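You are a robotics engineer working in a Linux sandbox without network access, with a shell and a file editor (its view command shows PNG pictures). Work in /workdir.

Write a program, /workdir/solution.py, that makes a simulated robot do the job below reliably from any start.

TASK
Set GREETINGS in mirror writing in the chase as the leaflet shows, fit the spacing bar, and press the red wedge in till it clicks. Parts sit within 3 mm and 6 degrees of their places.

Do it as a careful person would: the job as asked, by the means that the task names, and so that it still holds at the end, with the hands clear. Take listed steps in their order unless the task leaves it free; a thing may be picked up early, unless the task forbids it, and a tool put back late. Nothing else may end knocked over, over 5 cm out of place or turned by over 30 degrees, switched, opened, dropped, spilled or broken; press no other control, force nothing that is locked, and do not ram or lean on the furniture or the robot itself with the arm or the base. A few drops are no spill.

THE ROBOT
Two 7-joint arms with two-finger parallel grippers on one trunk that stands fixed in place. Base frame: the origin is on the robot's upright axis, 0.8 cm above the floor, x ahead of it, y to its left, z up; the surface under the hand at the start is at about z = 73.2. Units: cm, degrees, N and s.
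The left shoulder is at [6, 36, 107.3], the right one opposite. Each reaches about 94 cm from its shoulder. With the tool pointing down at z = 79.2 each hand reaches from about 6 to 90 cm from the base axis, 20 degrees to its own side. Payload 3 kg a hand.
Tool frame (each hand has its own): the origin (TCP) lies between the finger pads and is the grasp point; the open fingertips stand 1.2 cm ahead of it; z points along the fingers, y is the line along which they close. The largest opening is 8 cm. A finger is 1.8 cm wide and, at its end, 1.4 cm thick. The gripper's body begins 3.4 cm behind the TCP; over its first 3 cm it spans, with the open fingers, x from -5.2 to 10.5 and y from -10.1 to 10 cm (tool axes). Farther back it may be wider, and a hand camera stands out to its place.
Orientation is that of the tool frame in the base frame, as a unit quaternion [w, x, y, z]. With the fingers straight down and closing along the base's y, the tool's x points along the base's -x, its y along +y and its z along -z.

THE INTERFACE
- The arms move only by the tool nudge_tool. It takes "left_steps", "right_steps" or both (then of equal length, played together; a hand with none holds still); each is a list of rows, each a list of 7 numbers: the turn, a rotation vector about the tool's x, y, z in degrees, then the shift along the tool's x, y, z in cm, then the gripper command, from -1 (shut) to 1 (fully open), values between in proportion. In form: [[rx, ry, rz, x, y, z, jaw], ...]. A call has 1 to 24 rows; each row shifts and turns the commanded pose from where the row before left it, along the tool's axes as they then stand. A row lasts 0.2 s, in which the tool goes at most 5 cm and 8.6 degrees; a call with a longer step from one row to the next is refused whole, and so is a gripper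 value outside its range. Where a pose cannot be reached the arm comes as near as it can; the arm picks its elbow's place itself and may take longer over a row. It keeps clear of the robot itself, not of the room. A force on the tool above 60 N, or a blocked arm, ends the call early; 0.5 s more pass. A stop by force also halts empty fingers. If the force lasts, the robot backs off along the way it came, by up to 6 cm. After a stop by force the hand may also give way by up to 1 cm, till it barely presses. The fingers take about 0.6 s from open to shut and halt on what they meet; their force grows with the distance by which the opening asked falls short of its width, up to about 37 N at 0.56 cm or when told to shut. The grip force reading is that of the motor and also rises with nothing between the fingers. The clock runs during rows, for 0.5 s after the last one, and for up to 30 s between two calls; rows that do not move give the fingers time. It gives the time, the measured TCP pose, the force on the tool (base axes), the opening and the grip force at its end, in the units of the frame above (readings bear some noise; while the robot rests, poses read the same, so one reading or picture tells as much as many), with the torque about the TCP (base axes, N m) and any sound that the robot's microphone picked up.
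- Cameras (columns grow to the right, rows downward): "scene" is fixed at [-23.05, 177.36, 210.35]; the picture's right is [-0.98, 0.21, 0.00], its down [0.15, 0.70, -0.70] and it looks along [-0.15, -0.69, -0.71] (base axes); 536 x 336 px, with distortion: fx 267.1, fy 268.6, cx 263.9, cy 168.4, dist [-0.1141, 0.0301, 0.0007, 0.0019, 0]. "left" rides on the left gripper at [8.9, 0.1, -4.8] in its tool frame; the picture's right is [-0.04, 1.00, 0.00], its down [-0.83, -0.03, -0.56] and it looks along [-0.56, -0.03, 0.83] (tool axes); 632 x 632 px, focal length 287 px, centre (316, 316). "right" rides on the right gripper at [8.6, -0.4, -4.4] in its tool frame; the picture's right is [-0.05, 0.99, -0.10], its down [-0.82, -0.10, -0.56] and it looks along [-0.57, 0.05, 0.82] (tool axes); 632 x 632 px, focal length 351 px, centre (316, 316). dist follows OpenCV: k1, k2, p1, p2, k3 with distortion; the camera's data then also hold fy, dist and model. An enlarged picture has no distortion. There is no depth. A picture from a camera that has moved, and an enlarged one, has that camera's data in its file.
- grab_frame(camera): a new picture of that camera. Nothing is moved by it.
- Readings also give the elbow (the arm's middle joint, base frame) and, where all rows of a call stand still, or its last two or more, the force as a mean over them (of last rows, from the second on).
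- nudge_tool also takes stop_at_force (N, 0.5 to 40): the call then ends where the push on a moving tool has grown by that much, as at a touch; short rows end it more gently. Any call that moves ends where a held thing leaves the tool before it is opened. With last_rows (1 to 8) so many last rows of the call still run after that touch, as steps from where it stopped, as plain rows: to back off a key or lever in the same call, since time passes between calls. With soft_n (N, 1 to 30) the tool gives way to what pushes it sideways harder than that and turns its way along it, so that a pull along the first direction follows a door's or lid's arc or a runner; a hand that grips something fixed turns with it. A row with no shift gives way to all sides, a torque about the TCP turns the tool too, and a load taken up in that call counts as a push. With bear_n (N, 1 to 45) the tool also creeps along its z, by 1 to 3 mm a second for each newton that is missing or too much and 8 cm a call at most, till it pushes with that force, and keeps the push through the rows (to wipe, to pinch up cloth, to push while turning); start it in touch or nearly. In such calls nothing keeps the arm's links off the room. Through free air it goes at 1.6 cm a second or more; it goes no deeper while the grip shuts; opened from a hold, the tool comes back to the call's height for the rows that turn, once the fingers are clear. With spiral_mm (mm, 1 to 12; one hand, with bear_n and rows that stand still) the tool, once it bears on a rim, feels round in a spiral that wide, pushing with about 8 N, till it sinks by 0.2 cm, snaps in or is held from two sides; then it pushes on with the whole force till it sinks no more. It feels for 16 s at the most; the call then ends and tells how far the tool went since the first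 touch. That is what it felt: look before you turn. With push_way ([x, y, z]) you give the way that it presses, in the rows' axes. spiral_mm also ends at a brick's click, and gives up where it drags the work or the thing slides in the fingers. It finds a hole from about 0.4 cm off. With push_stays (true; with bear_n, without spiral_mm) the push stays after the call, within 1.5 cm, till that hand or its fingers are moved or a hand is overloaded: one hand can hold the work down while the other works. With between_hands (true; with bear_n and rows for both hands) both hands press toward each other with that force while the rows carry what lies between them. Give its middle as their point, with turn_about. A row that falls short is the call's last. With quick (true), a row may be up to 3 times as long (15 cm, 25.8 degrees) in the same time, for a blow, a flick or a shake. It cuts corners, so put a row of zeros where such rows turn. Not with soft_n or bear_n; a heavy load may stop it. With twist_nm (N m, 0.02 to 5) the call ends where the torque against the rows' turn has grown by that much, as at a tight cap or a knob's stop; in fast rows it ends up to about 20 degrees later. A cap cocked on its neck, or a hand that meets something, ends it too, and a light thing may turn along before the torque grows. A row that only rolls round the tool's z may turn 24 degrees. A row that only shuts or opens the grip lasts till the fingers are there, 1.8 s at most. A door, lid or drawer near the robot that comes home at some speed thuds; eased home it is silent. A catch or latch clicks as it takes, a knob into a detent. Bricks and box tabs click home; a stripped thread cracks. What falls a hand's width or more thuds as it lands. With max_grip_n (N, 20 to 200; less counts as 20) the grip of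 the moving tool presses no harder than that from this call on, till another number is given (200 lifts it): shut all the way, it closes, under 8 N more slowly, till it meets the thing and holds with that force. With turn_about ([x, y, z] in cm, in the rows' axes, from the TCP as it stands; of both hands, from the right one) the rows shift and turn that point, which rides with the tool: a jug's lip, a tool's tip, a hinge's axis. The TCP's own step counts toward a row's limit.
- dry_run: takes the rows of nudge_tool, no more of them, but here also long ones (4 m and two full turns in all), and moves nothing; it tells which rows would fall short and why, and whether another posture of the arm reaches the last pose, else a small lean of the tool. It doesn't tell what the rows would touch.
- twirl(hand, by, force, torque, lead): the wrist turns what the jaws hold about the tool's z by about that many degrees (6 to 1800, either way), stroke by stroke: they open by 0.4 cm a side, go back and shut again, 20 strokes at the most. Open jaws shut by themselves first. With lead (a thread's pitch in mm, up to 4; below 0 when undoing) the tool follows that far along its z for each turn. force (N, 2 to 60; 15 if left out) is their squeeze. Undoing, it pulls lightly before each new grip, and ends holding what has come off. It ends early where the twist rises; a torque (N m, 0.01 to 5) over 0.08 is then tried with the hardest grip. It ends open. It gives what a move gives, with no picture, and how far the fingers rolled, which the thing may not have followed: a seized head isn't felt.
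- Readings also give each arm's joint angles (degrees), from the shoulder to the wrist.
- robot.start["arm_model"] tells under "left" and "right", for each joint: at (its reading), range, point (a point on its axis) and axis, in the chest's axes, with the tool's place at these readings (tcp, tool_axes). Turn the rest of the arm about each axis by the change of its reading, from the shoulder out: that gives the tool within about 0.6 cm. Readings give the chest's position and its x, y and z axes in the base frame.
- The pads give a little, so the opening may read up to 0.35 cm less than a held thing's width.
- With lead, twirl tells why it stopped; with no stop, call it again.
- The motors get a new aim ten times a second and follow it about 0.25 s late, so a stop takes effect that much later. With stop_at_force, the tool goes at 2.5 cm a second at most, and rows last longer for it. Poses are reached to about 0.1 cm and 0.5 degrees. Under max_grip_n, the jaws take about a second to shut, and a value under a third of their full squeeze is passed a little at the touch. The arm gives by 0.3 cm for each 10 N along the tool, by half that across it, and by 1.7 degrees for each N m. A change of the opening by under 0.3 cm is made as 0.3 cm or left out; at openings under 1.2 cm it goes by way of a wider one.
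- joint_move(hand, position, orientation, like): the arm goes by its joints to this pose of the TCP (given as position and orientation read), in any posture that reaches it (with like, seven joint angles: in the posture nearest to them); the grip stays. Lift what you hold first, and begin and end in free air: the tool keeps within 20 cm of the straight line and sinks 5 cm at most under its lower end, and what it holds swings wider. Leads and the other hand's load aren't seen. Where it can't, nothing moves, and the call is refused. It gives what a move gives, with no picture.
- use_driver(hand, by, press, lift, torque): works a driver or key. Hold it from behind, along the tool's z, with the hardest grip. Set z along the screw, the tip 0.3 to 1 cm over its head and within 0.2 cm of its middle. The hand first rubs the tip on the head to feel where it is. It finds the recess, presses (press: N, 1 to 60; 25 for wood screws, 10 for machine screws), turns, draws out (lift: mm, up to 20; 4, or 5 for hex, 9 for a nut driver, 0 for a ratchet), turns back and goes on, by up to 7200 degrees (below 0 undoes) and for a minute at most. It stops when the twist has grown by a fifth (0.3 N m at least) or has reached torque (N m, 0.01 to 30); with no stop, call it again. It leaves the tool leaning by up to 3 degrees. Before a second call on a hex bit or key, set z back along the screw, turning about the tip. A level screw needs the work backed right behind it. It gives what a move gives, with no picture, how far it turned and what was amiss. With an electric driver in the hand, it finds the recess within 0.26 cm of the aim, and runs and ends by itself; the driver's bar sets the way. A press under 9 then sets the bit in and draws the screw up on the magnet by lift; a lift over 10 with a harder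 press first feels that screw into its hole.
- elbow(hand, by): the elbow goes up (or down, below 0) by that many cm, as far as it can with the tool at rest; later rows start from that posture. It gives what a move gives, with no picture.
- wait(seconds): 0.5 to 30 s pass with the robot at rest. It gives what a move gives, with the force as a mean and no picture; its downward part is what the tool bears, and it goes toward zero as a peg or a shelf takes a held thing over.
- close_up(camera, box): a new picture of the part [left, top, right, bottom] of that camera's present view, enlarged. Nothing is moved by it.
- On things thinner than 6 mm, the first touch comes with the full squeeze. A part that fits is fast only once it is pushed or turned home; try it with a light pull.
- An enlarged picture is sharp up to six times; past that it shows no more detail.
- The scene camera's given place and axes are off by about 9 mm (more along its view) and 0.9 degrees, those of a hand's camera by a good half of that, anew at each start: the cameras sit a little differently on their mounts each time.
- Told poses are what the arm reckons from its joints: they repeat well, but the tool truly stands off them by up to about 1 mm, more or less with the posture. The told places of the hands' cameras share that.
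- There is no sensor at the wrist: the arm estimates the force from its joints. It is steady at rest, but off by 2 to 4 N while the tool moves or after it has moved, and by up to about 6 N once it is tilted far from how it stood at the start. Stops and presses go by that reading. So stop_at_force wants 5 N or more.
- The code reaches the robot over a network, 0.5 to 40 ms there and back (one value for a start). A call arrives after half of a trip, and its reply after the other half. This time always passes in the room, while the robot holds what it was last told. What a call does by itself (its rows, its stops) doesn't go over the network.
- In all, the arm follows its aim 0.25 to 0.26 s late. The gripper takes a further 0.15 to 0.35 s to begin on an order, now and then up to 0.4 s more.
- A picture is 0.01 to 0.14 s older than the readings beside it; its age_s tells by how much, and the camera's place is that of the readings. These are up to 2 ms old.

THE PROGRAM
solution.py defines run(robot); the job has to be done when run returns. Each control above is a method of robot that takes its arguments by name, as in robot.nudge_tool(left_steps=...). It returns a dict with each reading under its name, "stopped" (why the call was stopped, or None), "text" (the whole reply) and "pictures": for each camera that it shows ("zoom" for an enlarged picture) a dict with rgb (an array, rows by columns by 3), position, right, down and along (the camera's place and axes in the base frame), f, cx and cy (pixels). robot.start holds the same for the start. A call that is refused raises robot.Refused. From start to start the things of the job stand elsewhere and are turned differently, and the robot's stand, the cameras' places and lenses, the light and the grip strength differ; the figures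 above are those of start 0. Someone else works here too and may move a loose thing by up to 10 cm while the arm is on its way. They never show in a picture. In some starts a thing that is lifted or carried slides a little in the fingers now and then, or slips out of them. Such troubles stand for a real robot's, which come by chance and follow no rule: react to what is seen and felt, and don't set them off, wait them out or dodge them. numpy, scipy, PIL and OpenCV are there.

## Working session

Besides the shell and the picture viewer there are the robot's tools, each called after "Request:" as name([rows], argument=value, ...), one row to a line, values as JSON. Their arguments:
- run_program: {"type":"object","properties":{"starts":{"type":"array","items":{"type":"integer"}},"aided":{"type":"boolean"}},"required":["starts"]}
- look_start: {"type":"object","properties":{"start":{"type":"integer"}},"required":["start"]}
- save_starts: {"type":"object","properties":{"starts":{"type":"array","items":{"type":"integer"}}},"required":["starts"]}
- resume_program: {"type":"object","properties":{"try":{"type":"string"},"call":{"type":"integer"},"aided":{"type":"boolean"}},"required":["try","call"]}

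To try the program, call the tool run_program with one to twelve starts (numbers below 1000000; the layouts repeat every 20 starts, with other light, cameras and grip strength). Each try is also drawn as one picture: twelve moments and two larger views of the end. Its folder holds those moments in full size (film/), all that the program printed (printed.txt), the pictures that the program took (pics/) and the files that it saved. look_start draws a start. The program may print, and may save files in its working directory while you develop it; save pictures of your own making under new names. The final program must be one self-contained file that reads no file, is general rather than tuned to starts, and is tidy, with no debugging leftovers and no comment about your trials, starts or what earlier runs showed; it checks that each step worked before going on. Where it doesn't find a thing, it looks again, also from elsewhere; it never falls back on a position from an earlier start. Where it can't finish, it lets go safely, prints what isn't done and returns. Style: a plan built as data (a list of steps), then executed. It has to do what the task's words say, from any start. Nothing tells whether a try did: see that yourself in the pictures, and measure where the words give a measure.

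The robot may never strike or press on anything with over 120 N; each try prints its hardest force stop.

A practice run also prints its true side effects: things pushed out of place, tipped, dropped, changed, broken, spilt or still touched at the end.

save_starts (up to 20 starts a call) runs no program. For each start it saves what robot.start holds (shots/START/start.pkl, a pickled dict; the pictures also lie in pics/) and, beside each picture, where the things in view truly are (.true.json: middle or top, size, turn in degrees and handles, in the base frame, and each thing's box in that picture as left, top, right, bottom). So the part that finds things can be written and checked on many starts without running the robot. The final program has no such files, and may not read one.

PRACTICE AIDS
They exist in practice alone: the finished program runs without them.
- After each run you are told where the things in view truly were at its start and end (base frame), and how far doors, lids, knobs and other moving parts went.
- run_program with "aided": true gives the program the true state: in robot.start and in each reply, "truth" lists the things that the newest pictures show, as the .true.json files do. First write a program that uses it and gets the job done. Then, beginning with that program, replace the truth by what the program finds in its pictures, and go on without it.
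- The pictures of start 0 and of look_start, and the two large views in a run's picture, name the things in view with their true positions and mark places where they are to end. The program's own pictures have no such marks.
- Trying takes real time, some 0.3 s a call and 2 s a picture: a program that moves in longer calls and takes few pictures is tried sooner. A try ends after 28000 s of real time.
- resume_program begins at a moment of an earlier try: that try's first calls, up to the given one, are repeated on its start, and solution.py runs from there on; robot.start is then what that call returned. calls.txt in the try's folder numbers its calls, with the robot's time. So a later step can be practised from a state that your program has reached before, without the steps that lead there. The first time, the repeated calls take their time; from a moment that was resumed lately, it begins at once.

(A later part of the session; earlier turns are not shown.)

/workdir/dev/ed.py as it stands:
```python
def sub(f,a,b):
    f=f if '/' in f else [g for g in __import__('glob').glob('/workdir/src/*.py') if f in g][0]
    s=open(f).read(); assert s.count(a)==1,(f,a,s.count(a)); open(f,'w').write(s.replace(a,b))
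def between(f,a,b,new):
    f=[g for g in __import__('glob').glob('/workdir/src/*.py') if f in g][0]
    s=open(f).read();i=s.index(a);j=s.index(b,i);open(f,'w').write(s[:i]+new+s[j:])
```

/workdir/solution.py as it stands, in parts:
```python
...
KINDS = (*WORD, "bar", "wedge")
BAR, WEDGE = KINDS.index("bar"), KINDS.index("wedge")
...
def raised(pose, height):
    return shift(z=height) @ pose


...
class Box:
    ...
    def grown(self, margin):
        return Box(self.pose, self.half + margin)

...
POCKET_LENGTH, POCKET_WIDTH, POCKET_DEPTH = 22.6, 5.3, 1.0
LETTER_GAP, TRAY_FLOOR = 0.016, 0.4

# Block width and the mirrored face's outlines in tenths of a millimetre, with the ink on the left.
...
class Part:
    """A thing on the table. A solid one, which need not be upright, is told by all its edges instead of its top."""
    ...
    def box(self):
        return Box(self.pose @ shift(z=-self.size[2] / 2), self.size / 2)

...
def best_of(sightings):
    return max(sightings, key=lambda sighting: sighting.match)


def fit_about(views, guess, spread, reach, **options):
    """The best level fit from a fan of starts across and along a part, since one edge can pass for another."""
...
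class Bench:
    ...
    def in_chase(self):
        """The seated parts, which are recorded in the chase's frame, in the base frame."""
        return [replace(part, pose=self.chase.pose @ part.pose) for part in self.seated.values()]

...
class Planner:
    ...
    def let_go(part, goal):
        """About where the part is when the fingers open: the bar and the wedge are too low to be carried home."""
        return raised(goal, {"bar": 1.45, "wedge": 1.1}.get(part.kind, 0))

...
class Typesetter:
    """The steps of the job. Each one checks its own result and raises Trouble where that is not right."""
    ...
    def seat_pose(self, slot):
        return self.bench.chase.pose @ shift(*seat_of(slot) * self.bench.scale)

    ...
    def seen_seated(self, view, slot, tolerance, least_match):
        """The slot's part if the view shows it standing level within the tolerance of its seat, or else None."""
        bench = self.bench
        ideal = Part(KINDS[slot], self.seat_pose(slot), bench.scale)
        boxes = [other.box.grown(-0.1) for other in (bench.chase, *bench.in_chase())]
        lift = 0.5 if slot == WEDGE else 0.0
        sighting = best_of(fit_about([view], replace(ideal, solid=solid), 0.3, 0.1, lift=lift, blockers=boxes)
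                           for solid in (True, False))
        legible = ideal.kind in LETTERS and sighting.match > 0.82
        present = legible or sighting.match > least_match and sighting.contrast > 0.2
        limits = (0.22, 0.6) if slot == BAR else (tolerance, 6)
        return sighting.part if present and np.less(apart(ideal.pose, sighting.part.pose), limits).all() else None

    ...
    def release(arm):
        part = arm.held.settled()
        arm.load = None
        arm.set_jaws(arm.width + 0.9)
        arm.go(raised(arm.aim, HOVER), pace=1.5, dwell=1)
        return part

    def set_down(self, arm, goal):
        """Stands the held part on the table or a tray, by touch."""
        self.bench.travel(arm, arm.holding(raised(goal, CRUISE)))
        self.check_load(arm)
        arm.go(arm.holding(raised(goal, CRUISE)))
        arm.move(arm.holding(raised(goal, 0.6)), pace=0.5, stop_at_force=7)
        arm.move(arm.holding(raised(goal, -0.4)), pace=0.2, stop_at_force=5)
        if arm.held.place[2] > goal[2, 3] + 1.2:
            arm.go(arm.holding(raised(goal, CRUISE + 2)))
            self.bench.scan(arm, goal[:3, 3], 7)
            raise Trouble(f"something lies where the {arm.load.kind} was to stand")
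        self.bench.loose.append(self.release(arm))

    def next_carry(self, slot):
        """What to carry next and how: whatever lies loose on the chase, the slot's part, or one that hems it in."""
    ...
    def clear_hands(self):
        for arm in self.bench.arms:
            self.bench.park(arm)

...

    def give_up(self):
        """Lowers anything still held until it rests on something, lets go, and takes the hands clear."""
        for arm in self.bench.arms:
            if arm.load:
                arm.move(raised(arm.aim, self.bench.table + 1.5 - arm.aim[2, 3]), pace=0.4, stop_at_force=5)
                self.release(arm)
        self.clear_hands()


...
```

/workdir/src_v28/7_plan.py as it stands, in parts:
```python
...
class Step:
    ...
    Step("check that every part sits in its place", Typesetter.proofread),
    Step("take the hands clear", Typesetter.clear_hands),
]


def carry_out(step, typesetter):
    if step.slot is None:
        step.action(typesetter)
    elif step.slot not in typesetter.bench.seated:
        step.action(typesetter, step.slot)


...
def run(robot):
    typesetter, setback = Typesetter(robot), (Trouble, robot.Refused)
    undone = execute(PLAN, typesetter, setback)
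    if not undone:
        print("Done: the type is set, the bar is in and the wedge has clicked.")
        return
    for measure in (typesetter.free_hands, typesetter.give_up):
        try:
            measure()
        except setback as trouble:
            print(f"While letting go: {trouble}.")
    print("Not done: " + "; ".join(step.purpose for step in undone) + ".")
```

```bash
cd /workdir; cat > /tmp/e.py <<'E'
exec(open('/workdir/dev/ed.py').read())
sub('6_','''        ideal = Part(KINDS[slot], self.seat_pose(slot), bench.scale)
        boxes = [other.box.grown(-0.1) for other in (bench.chase, *bench.in_chase())]
        lift = 0.5 if slot == WEDGE else 0.0
        sighting = best_of(fit_about([view], replace(ideal, solid=solid), 0.3, 0.1, lift=lift, blockers=boxes)
''','''        proud = WEDGE_TRAVEL if slot == WEDGE and not self.locked else 0.0
        ideal = Part(KINDS[slot], raised(self.seat_pose(slot), proud), bench.scale)
        boxes = [other.box.grown(-0.1) for other in (bench.chase, *bench.in_chase())]
        sighting = best_of(fit_about([view], replace(ideal, solid=solid), 0.3, 0.1, blockers=boxes)
''')
sub('1_','''LETTER_GAP, TRAY_FLOOR = 0.016, 0.4
''','''LETTER_GAP, WEDGE_TRAVEL, TRAY_FLOOR = 0.016, 0.2, 0.4
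''')
sub('6_','''    def give_up(self):
        """Lowers anything still held until it rests on something, lets go, and takes the hands clear."""
''','''    def let_go(self):
        """Lowers anything still held until it rests on something, and opens the fingers."""
''')
sub('6_','''                self.release(arm)
        self.clear_hands()
''','''                self.release(arm)
''')
s=open('/workdir/src/7_plan.py').read()
s=s.replace('''    Step("take the hands clear", Typesetter.clear_hands),
]
''',''']
WIND_DOWN = [
    Step("put down what the hands still hold", Typesetter.free_hands),
    Step("let go", Typesetter.let_go),
    Step("take the hands clear", Typesetter.clear_hands),
]
''')
s=s[:s.index('    if not undone:')]+'''    for step in WIND_DOWN:
        try:
            carry_out(step, typesetter)
        except setback as trouble:
            print(f"While trying to {step.purpose}: {trouble}.")
            undone.append(step)
    if undone:
        print("Not done: " + "; ".join(step.purpose for step in undone) + ".")
    else:
        print("Done: the type is set, the bar is in and the wedge has clicked.")
'''
open('/workdir/src/7_plan.py','w').write(s)
E
python3 /tmp/e.py; sh dev/mk.sh; tail -62 solution.py; ls runs/028_start208; cat runs/028_start208/printed.txt
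```

```text
    action: object
    slot: int = None
    tries: int = 3


PLAN = [
    Step("find the chase and the leaflet", Typesetter.survey),
    Step("calibrate the hand cameras", Typesetter.calibrate),
    Step("find all the parts", Typesetter.take_stock),
    *(Step(f"set letter {slot + 1}, {letter}", Typesetter.set_letter, slot, 8) for slot, letter in enumerate(WORD)),
    Step("fit the spacing bar", Typesetter.fit_bar, BAR, 8),
    Step("put the red wedge in its gap", Typesetter.insert_wedge, WEDGE, 8),
    Step("press the wedge in till it clicks", Typesetter.press_wedge),
    Step("put back any spare letter that was moved", Typesetter.return_spares),
    Step("check that every part sits in its place", Typesetter.proofread),
]
WIND_DOWN = [
    Step("put down what the hands still hold", Typesetter.free_hands),
    Step("let go", Typesetter.let_go),
    Step("take the hands clear", Typesetter.clear_hands),
]


def carry_out(step, typesetter):
    if step.slot is None:
        step.action(typesetter)
    elif step.slot not in typesetter.bench.seated:
        step.action(typesetter, step.slot)


def execute(plan, typesetter, setback):
    """Works through the plan, going back to the first empty slot after a setback. Returns the steps left undone."""
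    failures = dict.fromkeys(plan, 0)
    number, upset = 0, False
    while number < len(plan) and failures[plan[number]] < plan[number].tries:
        try:
            if upset:
                empty = typesetter.recover()
                number = next((index for index, step in enumerate(plan[:number]) if step.slot in empty), number)
                upset = False
            carry_out(plan[number], typesetter)
            number += 1
        except setback as trouble:
            print(f"While trying to {plan[number].purpose}: {trouble}.")
            failures[plan[number]] += 1
            upset = True
    return plan[number:]


def run(robot):
    typesetter, setback = Typesetter(robot), (Trouble, robot.Refused)
    undone = execute(PLAN, typesetter, setback)
    for step in WIND_DOWN:
        try:
            carry_out(step, typesetter)
        except setback as trouble:
            print(f"While trying to {step.purpose}: {trouble}.")
            undone.append(step)
    if undone:
        print("Not done: " + "; ".join(step.purpose for step in undone) + ".")
    else:
        print("Done: the type is set, the bar is in and the wedge has clicked.")
calls.txt
film
film.png
pics
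printed.txt
solution.py
While trying to set letter 3, E: the E slipped out of the fingers.
While trying to fit the spacing bar: the bar slipped out of the fingers.
Done: the type is set, the bar is in and the wedge has clicked.
```

Request:
run_program(starts=[210,211,212,213,214,215,216,217,218,219], aided=false)

```text
start 210: the program ran to its end; ended at 492 s after 336 calls; force stops 0; side effects: none; picture: runs/029_start210/film.png
truly, at the start (base frame, cm): type chase middle [66.3, -18.1, 75.6], turned -69.0 degrees; letter g block middle [67.1, 20.7, 76.3], turned -113.0 degrees; letter r block middle [66.9, 5.1, 76.3], turned -158.0 degrees; letter e block middle [71.6, 6.5, 76.3], turned 112.0 degrees; letter e block middle [60.2, 18.1, 76.3], turned -145.0 degrees; letter t block middle [69.9, 10.7, 76.3], turned -19.0 degrees; letter i block middle [79.3, 9.3, 76.3], turned 88.0 degrees; letter n block middle [72.4, 19.7, 76.3], turned 174.0 degrees; letter g block middle [63.5, 9.7, 76.3], turned 86.0 degrees; letter s block middle [67.2, 14.8, 76.3], turned -121.0 degrees; spacing bar middle [74.6, -44.1, 76.1], turned -166.0 degrees; red wedge middle [72.4, -38.8, 76.1], turned -47.0 degrees; letter o block middle [61.7, 13.8, 76.3], turned -65.0 degrees; letter l block middle [71.2, 24.3, 76.3], turned -67.0 degrees; type tray middle [68.8, 14.0, 75.1], turned -65.0 degrees; letter a block middle [75.8, 14.2, 76.4], turned 118.0 degrees
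truly, at the end (base frame, cm): type chase middle [66.3, -18.1, 75.6], turned -69.0 degrees; letter g block middle [63.4, -13.0, 76.6], turned -69.0 degrees; letter r block middle [68.0, -25.1, 76.6], turned -69.0 degrees; letter e block middle [67.2, -22.9, 76.6], turned -69.0 degrees; letter e block middle [66.5, -21.0, 76.6], turned -69.0 degrees; letter t block middle [65.7, -19.0, 76.6], turned -69.0 degrees; letter i block middle [65.1, -17.4, 76.6], turned 111.0 degrees; letter n block middle [64.4, -15.5, 76.6], turned -69.0 degrees; letter g block middle [68.9, -27.5, 76.6], turned -69.0 degrees; letter s block middle [62.5, -10.7, 76.6], turned -69.0 degrees; spacing bar middle [67.9, -17.5, 76.5], turned 111.0 degrees; red wedge middle [61.8, -8.9, 76.5], turned -69.0 degrees; red t-shirt middle [77.8, -79.8, 78.6], its own corners (two of the hem, then the upper outer ends) [[76.1, -76.6, 75.3], [75.0, -79.1, 75.3], [80.3, -87.1, 75.2], [70.2, -70.5, 75.2]], the middle of its top edge [80.4, -74.4, 75.3], 20% lying open; shirt basket middle [77.4, -79.8, 77.1], turned -85.0 degrees; furniture tray middle [75.1, -42.6, 75.1], turned -90.0 degrees
Done: the type is set, the bar is in and the wedge has clicked.

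start 211: the program ran to its end; ended at 517 s after 340 calls; force stops 0; side effects: none; picture: runs/029_start211/film.png
truly, at the start (base frame, cm): type chase middle [63.6, -5.5, 75.5], turned -75.0 degrees; letter g block middle [56.3, 22.5, 76.1], turned 153.0 degrees; letter r block middle [64.1, 27.5, 76.1], turned 99.0 degrees; letter e block middle [64.5, 17.7, 76.1], turned 36.0 degrees; letter e block middle [55.0, 35.7, 76.1], turned 162.0 degrees; letter t block middle [70.8, 31.1, 76.1], turned 105.0 degrees; letter i block middle [71.0, 20.8, 76.1], turned 100.0 degrees; letter n block middle [58.1, 17.1, 76.1], turned -9.0 degrees; letter g block middle [60.2, 38.4, 76.1], turned 73.0 degrees; letter s block middle [61.7, 32.1, 76.1], turned 130.0 degrees; spacing bar middle [71.2, -33.7, 76.0], turned -142.0 degrees; red wedge middle [64.4, -31.2, 76.0], turned 133.0 degrees; letter o block middle [55.4, 30.3, 76.1], turned -81.0 degrees; furniture tray middle [70.0, -32.3, 75.0], turned -62.0 degrees; type tray middle [63.3, 28.3, 75.0], turned -81.0 degrees; type leaflet middle [93.4, 0.5, 87.9], turned -82.0 degrees
truly, at the end (base frame, cm): type chase middle [63.6, -5.5, 75.5], turned -75.0 degrees; letter g block middle [65.4, -15.3, 76.6], turned -75.0 degrees; letter r block middle [64.7, -12.8, 76.6], turned -75.0 degrees; letter e block middle [63.5, -8.5, 76.6], turned -75.0 degrees; letter e block middle [64.1, -10.5, 76.6], turned -75.0 degrees; letter t block middle [62.9, -6.4, 76.6], turned -75.0 degrees; letter i block middle [62.4, -4.7, 76.6], turned 105.0 degrees; letter n block middle [61.9, -2.7, 76.6], turned -75.0 degrees; letter g block middle [61.2, 0.0, 76.6], turned -75.0 degrees; letter s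 block middle [60.5, 2.5, 76.6], turned -75.0 degrees; spacing bar middle [65.3, -5.0, 76.4], turned -75.0 degrees; red wedge middle [60.0, 4.4, 76.5], turned 105.0 degrees; red t-shirt middle [75.4, -65.9, 78.5], its own corners (two of the hem, then the upper outer ends) [[73.6, -62.7, 75.2], [72.5, -65.2, 75.2], [78.1, -73.1, 75.1], [67.6, -56.8, 75.1]], the middle of its top edge [77.9, -60.4, 75.1], 20% lying open; shirt basket middle [75.0, -65.9, 77.1], turned -83.0 degrees; furniture tray middle [70.0, -32.3, 75.0], turned -62.0 degrees; type tray middle [63.3, 28.3, 75.0], turned -81.0 degrees
Done: the type is set, the bar is in and the wedge has clicked.

start 212: the program ran to its end; ended at 444 s after 308 calls; force stops 0; side effects: none; picture: runs/029_start212/film.png
truly, at the start (base frame, cm): type chase middle [56.1, -14.7, 74.1], turned -136.0 degrees; letter g block middle [57.3, 27.2, 74.7], turned -69.0 degrees; letter r block middle [54.1, 8.3, 74.7], turned -99.0 degrees; letter e block middle [59.6, 22.9, 74.7], turned -39.0 degrees; letter e block middle [61.2, 17.4, 74.7], turned -3.0 degrees; letter t block middle [60.4, 10.8, 74.7], turned 111.0 degrees; letter i block middle [68.1, 12.1, 74.7], turned 130.0 degrees; letter n block middle [67.8, 23.4, 74.7], turned -141.0 degrees; letter g block middle [53.9, 12.5, 74.7], turned -84.0 degrees; letter s block middle [50.9, 27.3, 74.7], turned 10.0 degrees; spacing bar middle [59.9, -40.0, 74.6], turned -179.0 degrees; red wedge middle [57.9, -36.2, 74.6], turned 131.0 degrees; letter l block middle [65.3, 29.6, 74.7], turned -77.0 degrees; letter o block middle [52.8, 20.0, 74.9], turned -75.0 degrees; type tray middle [60.6, 18.9, 73.7], turned -75.0 degrees;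 type leaflet middle [86.4, -12.8, 86.5], turned -91.0 degrees
truly, at the end (base frame, cm): type chase middle [56.1, -14.7, 74.1], turned -136.0 degrees; letter g block middle [59.4, -10.2, 75.1], turned -136.0 degrees; letter r block middle [50.6, -18.8, 75.1], turned -136.0 degrees; letter e block middle [52.1, -17.3, 75.1], turned -136.0 degrees; letter e block middle [53.5, -15.9, 75.1], turned -136.0 degrees; letter t block middle [55.0, -14.5, 75.1], turned -136.0 degrees; letter i block middle [56.1, -13.4, 75.1], turned 44.0 degrees; letter n block middle [57.5, -12.0, 75.1], turned -136.0 degrees; letter g block middle [48.8, -20.5, 75.1], turned -136.0 degrees; letter s block middle [61.1, -8.6, 75.1], turned -136.0 degrees; spacing bar middle [57.2, -15.8, 75.0], turned -136.0 degrees; red wedge middle [62.5, -7.3, 75.0], turned -136.0 degrees; red t-shirt middle [58.0, -74.9, 77.2], its own corners (two of the hem, then the upper outer ends) [[56.7, -71.5, 73.8], [55.2, -73.8, 73.8], [59.4, -82.5, 73.8], [51.7, -64.7, 73.8]], the middle of its top edge [61.3, -69.9, 73.8], 20% lying open; shirt basket middle [57.5, -74.9, 75.8], turned -93.0 degrees; furniture tray middle [60.5, -37.8, 73.7], turned -77.0 degrees
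Done: the type is set, the bar is in and the wedge has clicked.

start 213: the program ran to its end; ended at 586 s after 394 calls; force stops 0; side effects: none; picture: runs/029_start213/film.png
truly, at the start (base frame, cm): type chase middle [71.6, -19.2, 74.5], turned -80.0 degrees; letter g block middle [74.6, 21.0, 75.2], turned -78.0 degrees; letter r block middle [58.8, 15.7, 75.2], turned -73.0 degrees; letter e block middle [66.5, 13.7, 75.2], turned -135.0 degrees; letter e block middle [64.1, 19.3, 75.2], turned -170.0 degrees; letter t block middle [59.6, 25.8, 75.2], turned 79.0 degrees; letter i block middle [73.4, 10.0, 75.2], turned 5.0 degrees; letter n block middle [58.7, 7.4, 75.2], turned 175.0 degrees; letter g block middle [64.8, 24.8, 75.2], turned -32.0 degrees; letter s block middle [67.9, 7.6, 75.2], turned -109.0 degrees; spacing bar middle [70.6, -43.7, 75.0], turned -2.0 degrees; red wedge middle [67.0, -39.9, 75.0], turned 88.0 degrees; letter o block middle [59.2, 19.8, 75.2], turned -84.0 degrees; type tray middle [66.8, 17.7, 74.1], turned -84.0 degrees; letter a block middle [74.3, 15.6, 75.3], turned 99.0 degrees; letter l block middle [73.1, 27.1, 75.2], turned -86.0 degrees
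truly, at the end (base frame, cm): type chase middle [71.7, -19.2, 74.5], turned -80.0 degrees; letter g block middle [72.4, -28.7, 75.5], turned -80.0 degrees; letter r block middle [72.0, -26.3, 75.5], turned -80.0 degrees; letter e block middle [71.6, -24.1, 75.5], turned -80.0 degrees; letter e block middle [71.2, -22.1, 75.5], turned -80.0 degrees; letter t block middle [70.9, -20.0, 75.5], turned -80.0 degrees; letter i block middle [70.6, -18.4, 75.5], turned -80.0 degrees; letter n block middle [70.3, -16.5, 75.5], turned -80.0 degrees; letter g block middle [69.8, -13.8, 75.5], turned -80.0 degrees; letter s block middle [69.4, -11.4, 75.5], turned -80.0 degrees; spacing bar middle [73.3, -18.9, 75.4], turned 100.0 degrees; red wedge middle [69.1, -9.5, 75.4], turned 99.0 degrees; red t-shirt middle [67.5, -76.8, 77.5], its own corners (two of the hem, then the upper outer ends) [[66.1, -73.5, 74.2], [64.7, -75.8, 74.2], [69.1, -84.4, 74.1], [60.9, -66.8, 74.1]], the middle of its top edge [70.6, -71.7, 74.2], 20% lying open; shirt basket middle [67.0, -76.8, 76.1], turned -91.0 degrees; furniture tray middle [70.0, -42.7, 74.0], turned -100.0 degrees
Done: the type is set, the bar is in and the wedge has clicked.

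start 214: the program ran to its end; ended at 485 s after 341 calls; force stops 0; side effects: none; picture: runs/029_start214/film.png
truly, at the start (base frame, cm): type chase middle [66.3, -5.9, 74.2], turned -90.0 degrees; letter g block middle [73.1, 33.0, 74.9], turned 81.0 degrees; letter r block middle [74.0, 20.1, 74.9], turned -161.0 degrees; letter e block middle [71.8, 26.4, 74.9], turned 45.0 degrees; letter e block middle [67.4, 13.9, 74.9], turned -16.0 degrees; letter t block middle [65.5, 29.9, 74.9], turned -177.0 degrees; letter i block middle [81.6, 13.4, 74.9], turned -75.0 degrees; letter n block middle [81.6, 26.8, 74.9], turned 47.0 degrees; letter g block middle [67.0, 19.7, 74.9], turned -57.0 degrees; letter s block middle [72.6, 13.8, 74.9], turned -94.0 degrees; spacing bar middle [70.2, -35.2, 74.7], turned 176.0 degrees; red wedge middle [68.7, -29.9, 74.8], turned 165.0 degrees; furniture tray middle [70.1, -33.2, 73.7], turned -94.0 degrees; letter o block middle [65.6, 25.3, 74.9], turned -87.0 degrees; type leaflet middle [97.4, -8.3, 86.6], turned -92.0 degrees; type tray middle [73.1, 22.8, 73.8], turned -87.0 degrees
truly, at the end (base frame, cm): type chase middle [66.3, -5.9, 74.2], turned -90.0 degrees; letter g block middle [65.3, -0.1, 75.3], turned -90.0 degrees; letter r block middle [65.4, -13.0, 75.3], turned -90.0 degrees; letter e block middle [65.4, -8.7, 75.3], turned -90.0 degrees; letter e block middle [65.4, -10.8, 75.3], turned -90.0 degrees; letter t block middle [65.4, -6.6, 75.3], turned -90.0 degrees; letter i block middle [65.4, -4.9, 75.3], turned -90.0 degrees; letter n block middle [65.4, -2.9, 75.3], turned -90.0 degrees; letter g block middle [65.4, -15.6, 75.3], turned -90.0 degrees; letter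 s block middle [65.3, 2.3, 75.3], turned -90.0 degrees; spacing bar middle [68.0, -5.9, 75.1], turned 90.0 degrees; red wedge middle [65.3, 4.3, 75.2], turned 91.0 degrees; red t-shirt middle [70.1, -69.4, 77.2], its own corners (two of the hem, then the upper outer ends) [[68.8, -66.0, 73.9], [67.3, -68.3, 73.9], [71.6, -76.9, 73.8], [63.7, -59.2, 73.8]], the middle of its top edge [73.3, -64.3, 73.9], 20% lying open; shirt basket middle [69.6, -69.3, 75.8], turned -92.0 degrees; furniture tray middle [70.1, -33.2, 73.7], turned -94.0 degrees
Done: the type is set, the bar is in and the wedge has clicked.

start 215: the program ran to its end; ended at 610 s after 406 calls; force stops 0; side effects: none; picture: runs/029_start215/film.png
truly, at the start (base frame, cm): type chase middle [80.2, -28.1, 75.4], turned -85.0 degrees; letter g block middle [85.3, 12.5, 76.0], turned -122.0 degrees; letter r block middle [69.2, -0.6, 76.0], turned -85.0 degrees; letter e block middle [71.9, 18.4, 76.0], turned 80.0 degrees; letter e block middle [74.7, 8.0, 76.0], turned -129.0 degrees; letter t block middle [75.0, 0.3, 76.0], turned -13.0 degrees; letter i block middle [83.6, -1.1, 76.0], turned 163.0 degrees; letter n block middle [68.8, 7.8, 76.0], turned 177.0 degrees; letter g block middle [76.5, 18.3, 76.0], turned 155.0 degrees; letter s block middle [78.3, 13.5, 76.0], turned 153.0 degrees; spacing bar middle [73.7, -53.3, 75.9], turned -166.0 degrees; red wedge middle [73.3, -48.4, 75.9], turned 8.0 degrees; letter o block middle [70.0, 12.7, 76.0], turned -94.0 degrees; letter l block middle [84.5, 17.6, 76.1], turned -96.0 degrees; type tray middle [76.9, 9.4, 74.9], turned -94.0 degrees
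truly, at the end (base frame, cm): type chase middle [80.2, -28.1, 75.4], turned -85.0 degrees; letter g block middle [78.8, -22.8, 76.4], turned -85.0 degrees; letter r block middle [79.9, -34.9, 76.4], turned -85.0 degrees; letter e block middle [79.6, -30.9, 76.4], turned -85.0 degrees; letter e block middle [79.7, -32.8, 76.4], turned -85.0 degrees; letter t block middle [79.4, -28.8, 76.4], turned -85.0 degrees; letter i block middle [79.2, -27.2, 76.4], turned 95.0 degrees; letter n block middle [79.0, -25.3, 76.4], turned -85.0 degrees; letter g block middle [80.2, -37.3, 76.4], turned -85.0 degrees; letter s block middle [78.6, -20.4, 76.4], turned -85.0 degrees; spacing bar middle [81.7, -27.9, 76.2], turned -84.0 degrees; red wedge middle [78.4, -18.5, 76.3], turned 95.0 degrees; furniture tray middle [74.9, -51.9, 74.9], turned -90.0 degrees; red t-shirt middle [74.4, -85.5, 78.4], its own corners (two of the hem, then the upper outer ends) [[73.1, -82.1, 75.1], [71.7, -84.4, 75.1], [75.9, -93.1, 75.1], [68.0, -75.4, 75.0]], the middle of its top edge [77.6, -80.4, 75.1], 20% lying open; shirt basket middle [74.0, -85.5, 77.0], turned -92.0 degrees
Done: the type is set, the bar is in and the wedge has clicked.

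start 216: the program ran to its end; ended at 539 s after 370 calls; force stops 0; side effects: none; picture: runs/029_start216/film.png
truly, at the start (base frame, cm): type chase middle [67.9, -20.6, 74.4], turned -83.0 degrees; letter g block middle [56.1, 0.4, 75.0], turned 58.0 degrees; letter r block middle [63.2, 10.0, 75.0], turned 167.0 degrees; letter e block middle [62.7, 1.0, 75.0], turned -74.0 degrees; letter e block middle [57.9, 6.0, 75.0], turned -174.0 degrees; letter t block middle [63.8, 5.0, 75.0], turned 111.0 degrees; letter i block middle [69.5, -0.8, 75.0], turned 0.0 degrees; letter n block middle [70.5, 11.2, 75.0], turned -20.0 degrees; letter g block middle [64.9, 15.4, 75.0], turned 148.0 degrees; letter s block middle [55.8, 15.1, 75.0], turned -143.0 degrees; spacing bar middle [71.1, -47.9, 74.9], turned -162.0 degrees; red wedge middle [64.4, -45.6, 74.9], turned -69.0 degrees; letter o block middle [57.1, 10.5, 75.1], turned -91.0 degrees; letter l block middle [70.6, 15.8, 75.0], turned -93.0 degrees; type tray middle [63.8, 7.7, 73.9], turned -91.0 degrees; letter a block middle [70.5, 4.9, 75.0], turned 92.0 degrees
truly, at the end (base frame, cm): type chase middle [67.9, -20.6, 74.4], turned -83.0 degrees; letter g block middle [68.1, -30.3, 75.4], turned -83.0 degrees; letter r block middle [67.8, -27.8, 75.4], turned -83.0 degrees; letter e block middle [67.6, -25.6, 75.4], turned -83.0 degrees; letter e block middle [67.3, -23.5, 75.4], turned -83.0 degrees; letter t block middle [67.1, -21.4, 75.4], turned -83.0 degrees; letter i block middle [66.9, -19.7, 75.4], turned -83.0 degrees; letter n block middle [66.6, -17.8, 75.4], turned -83.0 degrees; letter g block middle [66.3, -15.0, 75.4], turned -83.0 degrees; letter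 s block middle [66.0, -12.6, 75.4], turned -83.0 degrees; spacing bar middle [69.5, -20.4, 75.2], turned -83.0 degrees; red wedge middle [65.8, -10.7, 75.3], turned -83.0 degrees; furniture tray middle [68.9, -45.7, 73.9], turned -70.0 degrees; red t-shirt middle [73.3, -82.7, 77.4], its own corners (two of the hem, then the upper outer ends) [[71.6, -79.5, 74.0], [70.5, -82.0, 74.0], [75.9, -90.0, 74.0], [65.7, -73.5, 74.0]], the middle of its top edge [75.9, -77.3, 74.0], 20% lying open; shirt basket middle [72.9, -82.7, 75.8], turned -84.0 degrees
Done: the type is set, the bar is in and the wedge has clicked.

start 217: the program ran to its end; ended at 595 s after 384 calls; force stops 0; side effects: none; picture: runs/029_start217/film.png
truly, at the start (base frame, cm): type chase middle [63.3, -10.2, 74.8], turned -96.0 degrees; letter g block middle [72.6, 25.9, 75.4], turned 12.0 degrees; letter r block middle [58.4, 17.9, 75.4], turned -150.0 degrees; letter e block middle [66.7, 28.2, 75.4], turned 59.0 degrees; letter e block middle [63.6, 32.2, 75.4], turned -92.0 degrees; letter t block middle [65.0, 18.8, 75.4], turned -93.0 degrees; letter i block middle [71.2, 13.9, 75.4], turned -116.0 degrees; letter n block middle [60.9, 22.7, 75.4], turned 49.0 degrees; letter g block middle [69.0, 33.6, 75.4], turned 127.0 degrees; letter s block middle [66.1, 23.1, 75.4], turned -117.0 degrees; spacing bar middle [62.9, -37.8, 75.2], turned 172.0 degrees; red wedge middle [63.1, -32.7, 75.3], turned -125.0 degrees; letter o block middle [60.6, 28.9, 75.5], turned -102.0 degrees; furniture tray middle [64.1, -35.8, 74.3], turned -94.0 degrees; type tray middle [66.7, 24.9, 74.3], turned -102.0 degrees; letter l block middle [75.1, 31.3, 75.5], turned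 -104.0 degrees
truly, at the end (base frame, cm): type chase middle [63.3, -10.2, 74.8], turned -96.0 degrees; letter g block middle [61.4, -19.3, 75.8], turned -96.0 degrees; letter r block middle [61.7, -16.9, 75.8], turned -96.0 degrees; letter e block middle [62.2, -12.8, 75.8], turned -96.0 degrees; letter e block middle [61.9, -14.8, 75.8], turned -96.0 degrees; letter t block middle [62.4, -10.8, 75.8], turned -96.0 degrees; letter i block middle [62.6, -9.2, 75.8], turned -96.0 degrees; letter n block middle [62.8, -7.3, 75.8], turned -96.0 degrees; letter g block middle [63.1, -4.7, 75.8], turned -97.0 degrees; letter s block middle [63.3, -2.3, 75.8], turned -96.0 degrees; spacing bar middle [64.9, -10.4, 75.6], turned 84.0 degrees; red wedge middle [63.5, -0.4, 75.7], turned -96.0 degrees; red t-shirt middle [63.7, -69.2, 77.8], its own corners (two of the hem, then the upper outer ends) [[62.4, -65.9, 74.5], [61.0, -68.2, 74.5], [65.4, -76.8, 74.4], [57.2, -59.2, 74.4]], the middle of its top edge [66.9, -64.1, 74.5], 20% lying open; shirt basket middle [63.3, -69.2, 76.4], turned -91.0 degrees; furniture tray middle [64.1, -35.8, 74.3], turned -94.0 degrees; letter o block middle [60.6, 28.9, 75.5], turned -102.0 degrees
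While trying to set letter 1, G: the G slipped out of the fingers.
Done: the type is set, the bar is in and the wedge has clicked.

start 218: the program ran to its end; ended at 509 s after 342 calls; force stops 0; side effects: none; picture: runs/029_start218/film.png
truly, at the start (base frame, cm): type chase middle [65.7, -22.7, 75.6], turned -87.0 degrees; letter g block middle [75.0, 13.6, 76.2], turned -8.0 degrees; letter r block middle [69.5, 15.8, 76.2], turned -37.0 degrees; letter e block middle [62.3, 10.1, 76.2], turned -22.0 degrees; letter e block middle [64.5, 20.2, 76.2], turned -147.0 degrees; letter t block middle [70.6, 7.4, 76.2], turned -160.0 degrees; letter i block middle [75.7, 0.2, 76.2], turned -73.0 degrees; letter n block middle [69.1, 21.9, 76.2], turned 23.0 degrees; letter g block middle [62.3, 4.3, 76.2], turned -30.0 degrees; letter s block middle [68.3, 3.3, 76.2], turned 81.0 degrees; spacing bar middle [66.9, -49.2, 76.1], turned -160.0 degrees; red wedge middle [65.5, -45.5, 76.1], turned 98.0 degrees; letter o block middle [63.5, 15.5, 76.2], turned -95.0 degrees; type tray middle [70.0, 11.9, 75.1], turned -95.0 degrees; letter l block middle [77.5, 20.5, 76.3], turned -97.0 degrees; letter a block middle [76.5, 8.3, 76.2], turned 88.0 degrees
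truly, at the end (base frame, cm): type chase middle [65.7, -22.7, 75.6], turned -87.0 degrees; letter g block middle [64.5, -17.1, 76.6], turned -87.0 degrees; letter r block middle [65.2, -29.8, 76.6], turned -87.0 degrees; letter e block middle [65.1, -27.6, 76.6], turned -87.0 degrees; letter e block middle [65.0, -25.6, 76.6], turned -87.0 degrees; letter t block middle [64.9, -23.5, 76.6], turned -87.0 degrees; letter i block middle [64.8, -21.8, 76.6], turned -87.0 degrees; letter n block middle [64.7, -19.8, 76.6], turned -87.0 degrees; letter g block middle [65.4, -32.2, 76.6], turned -87.0 degrees; letter s block middle [64.4, -14.7, 76.6], turned -87.0 degrees; spacing bar middle [67.4, -22.6, 76.4], turned -87.0 degrees; red wedge middle [64.3, -12.8, 76.5], turned 93.0 degrees; red t-shirt middle [67.8, -83.0, 78.6], its own corners (two of the hem, then the upper outer ends) [[66.5, -79.7, 75.3], [65.0, -82.0, 75.3], [69.5, -90.6, 75.2], [61.3, -73.0, 75.2]], the middle of its top edge [71.0, -77.9, 75.2], 20% lying open; furniture tray middle [67.5, -47.6, 75.1], turned -75.0 degrees; shirt basket middle [67.4, -83.0, 77.1], turned -91.0 degrees
Done: the type is set, the bar is in and the wedge has clicked.

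start 219: the program ran to its end; ended at 601 s after 388 calls; force stops 0; side effects: none; picture: runs/029_start219/film.png
truly, at the start (base frame, cm): type chase middle [63.1, -19.3, 75.3], turned -65.0 degrees; letter g block middle [77.4, 18.2, 76.0], turned -34.0 degrees; letter r block middle [72.3, 21.0, 76.0], turned -87.0 degrees; letter e block middle [74.1, 5.6, 76.0], turned 21.0 degrees; letter e block middle [70.7, 11.7, 76.0], turned -155.0 degrees; letter t block middle [66.4, 22.3, 76.0], turned -115.0 degrees; letter i block middle [80.5, 6.9, 76.0], turned -119.0 degrees; letter n block middle [64.6, 4.9, 76.0], turned 120.0 degrees; letter g block middle [66.1, 9.7, 76.0], turned -105.0 degrees; letter s block middle [71.1, 16.3, 76.0], turned 94.0 degrees; spacing bar middle [59.7, -46.4, 75.8], turned 156.0 degrees; red wedge middle [60.9, -39.9, 75.9], turned -8.0 degrees; letter o block middle [65.5, 16.6, 76.0], turned -88.0 degrees; type tray middle [72.7, 14.0, 74.8], turned -88.0 degrees; type leaflet middle [91.1, -25.2, 87.7], turned -103.0 degrees; furniture tray middle [60.8, -43.9, 74.8], turned -114.0 degrees
truly, at the end (base frame, cm): type chase middle [63.2, -19.2, 75.3], turned -66.0 degrees; letter g block middle [59.9, -14.3, 76.4], turned -66.0 degrees; letter r block middle [65.3, -26.2, 76.4], turned -66.0 degrees; letter e block middle [64.4, -24.2, 76.4], turned -66.0 degrees; letter e block middle [63.5, -22.3, 76.4], turned -66.0 degrees; letter t block middle [62.6, -20.3, 76.4], turned -66.0 degrees; letter i block middle [61.9, -18.7, 76.4], turned 114.0 degrees; letter n block middle [61.1, -16.9, 76.4], turned -66.0 degrees; letter g block middle [66.4, -28.6, 76.4], turned -66.0 degrees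; letter s block middle [58.9, -12.1, 76.4], turned -66.0 degrees; spacing bar middle [64.7, -18.6, 76.2], turned 114.0 degrees; red wedge middle [58.1, -10.2, 76.3], turned -66.0 degrees; red t-shirt middle [51.8, -79.3, 78.3], its own corners (two of the hem, then the upper outer ends) [[51.3, -75.8, 75.0], [49.4, -77.7, 75.0], [51.8, -87.1, 75.0], [47.7, -68.1, 74.9]], the middle of its top edge [56.0, -75.0, 75.0], 20% lying open; shirt basket middle [51.4, -79.2, 77.0], turned -103.0 degrees; furniture tray middle [60.8, -43.9, 74.8], turned -114.0 degrees
Done: the type is set, the bar is in and the wedge has clicked.
```

```bash
cd /workdir && ls runs | tail -12 && for s in 210 217 219; do cmp solution.py runs/029_start$s/solution.py && echo same $s; done; ls runs/029_start217; grep -n "open(\|imwrite\|np.save\|pickle\|truth" solution.py | head; for s in 210 211 212 213 214 215 216 217 218 219; do echo "== $s"; tail -3 runs/029_start$s/printed.txt; done
```

```text
028_start208
028_start209
029_start210
029_start211
029_start212
029_start213
029_start214
029_start215
029_start216
029_start217
029_start218
029_start219
same 210
same 217
same 219
calls.txt
film
film.png
pics
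printed.txt
solution.py
== 210
Done: the type is set, the bar is in and the wedge has clicked.
== 211
Done: the type is set, the bar is in and the wedge has clicked.
== 212
Done: the type is set, the bar is in and the wedge has clicked.
== 213
Done: the type is set, the bar is in and the wedge has clicked.
== 214
Done: the type is set, the bar is in and the wedge has clicked.
== 215
Done: the type is set, the bar is in and the wedge has clicked.
== 216
Done: the type is set, the bar is in and the wedge has clicked.
== 217
While trying to set letter 1, G: the G slipped out of the fingers.
Done: the type is set, the bar is in and the wedge has clicked.
== 218
Done: the type is set, the bar is in and the wedge has clicked.
== 219
Done: the type is set, the bar is in and the wedge has clicked.
```

View /workdir/runs/029_start217/film.png

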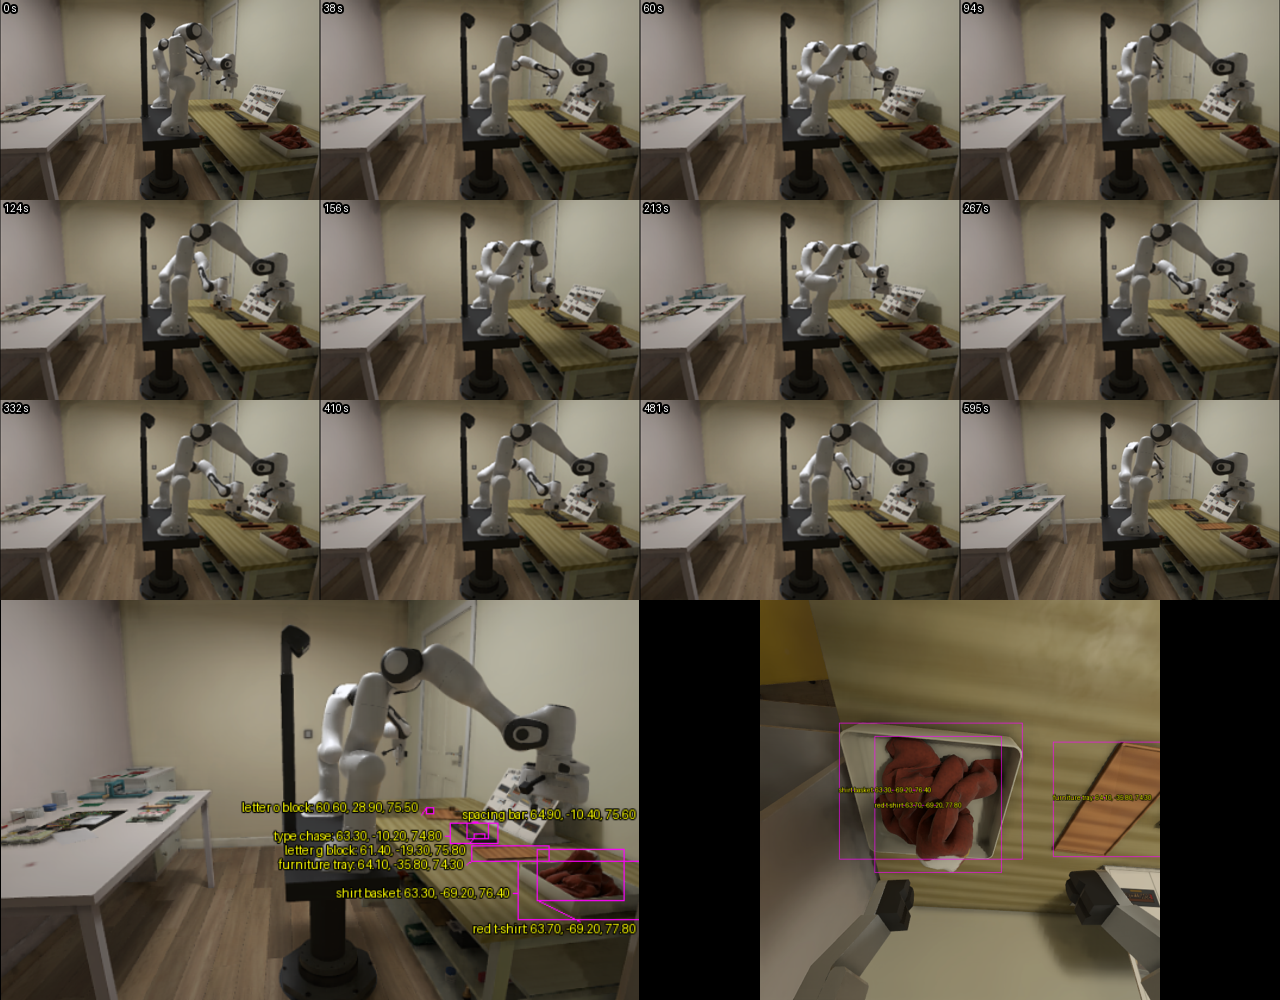

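```bash
cd /workdir && ls runs/029_start217/pics | grep png | tail -6; ls runs/029_start217/pics | grep png | head -12
```

```text
393_zoom.png
400_right.png
401_zoom.png
404_right.png
419_right.png
420_zoom.png
000_left.png
000_right.png
000_scene.png
003_right.png
004_left.png
008_zoom.png
012_zoom.png
015_zoom.png
017_zoom.png
020_zoom.png
022_zoom.png
025_zoom.png
```

View /workdir/runs/029_start217/pics/420_zoom.png

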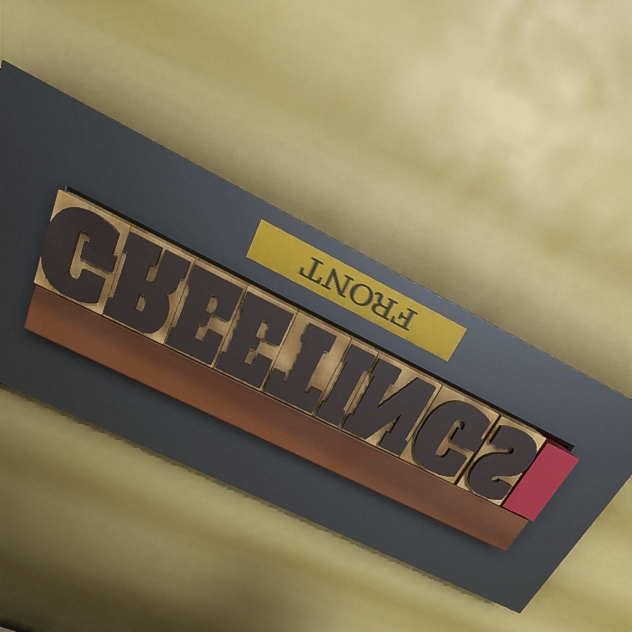

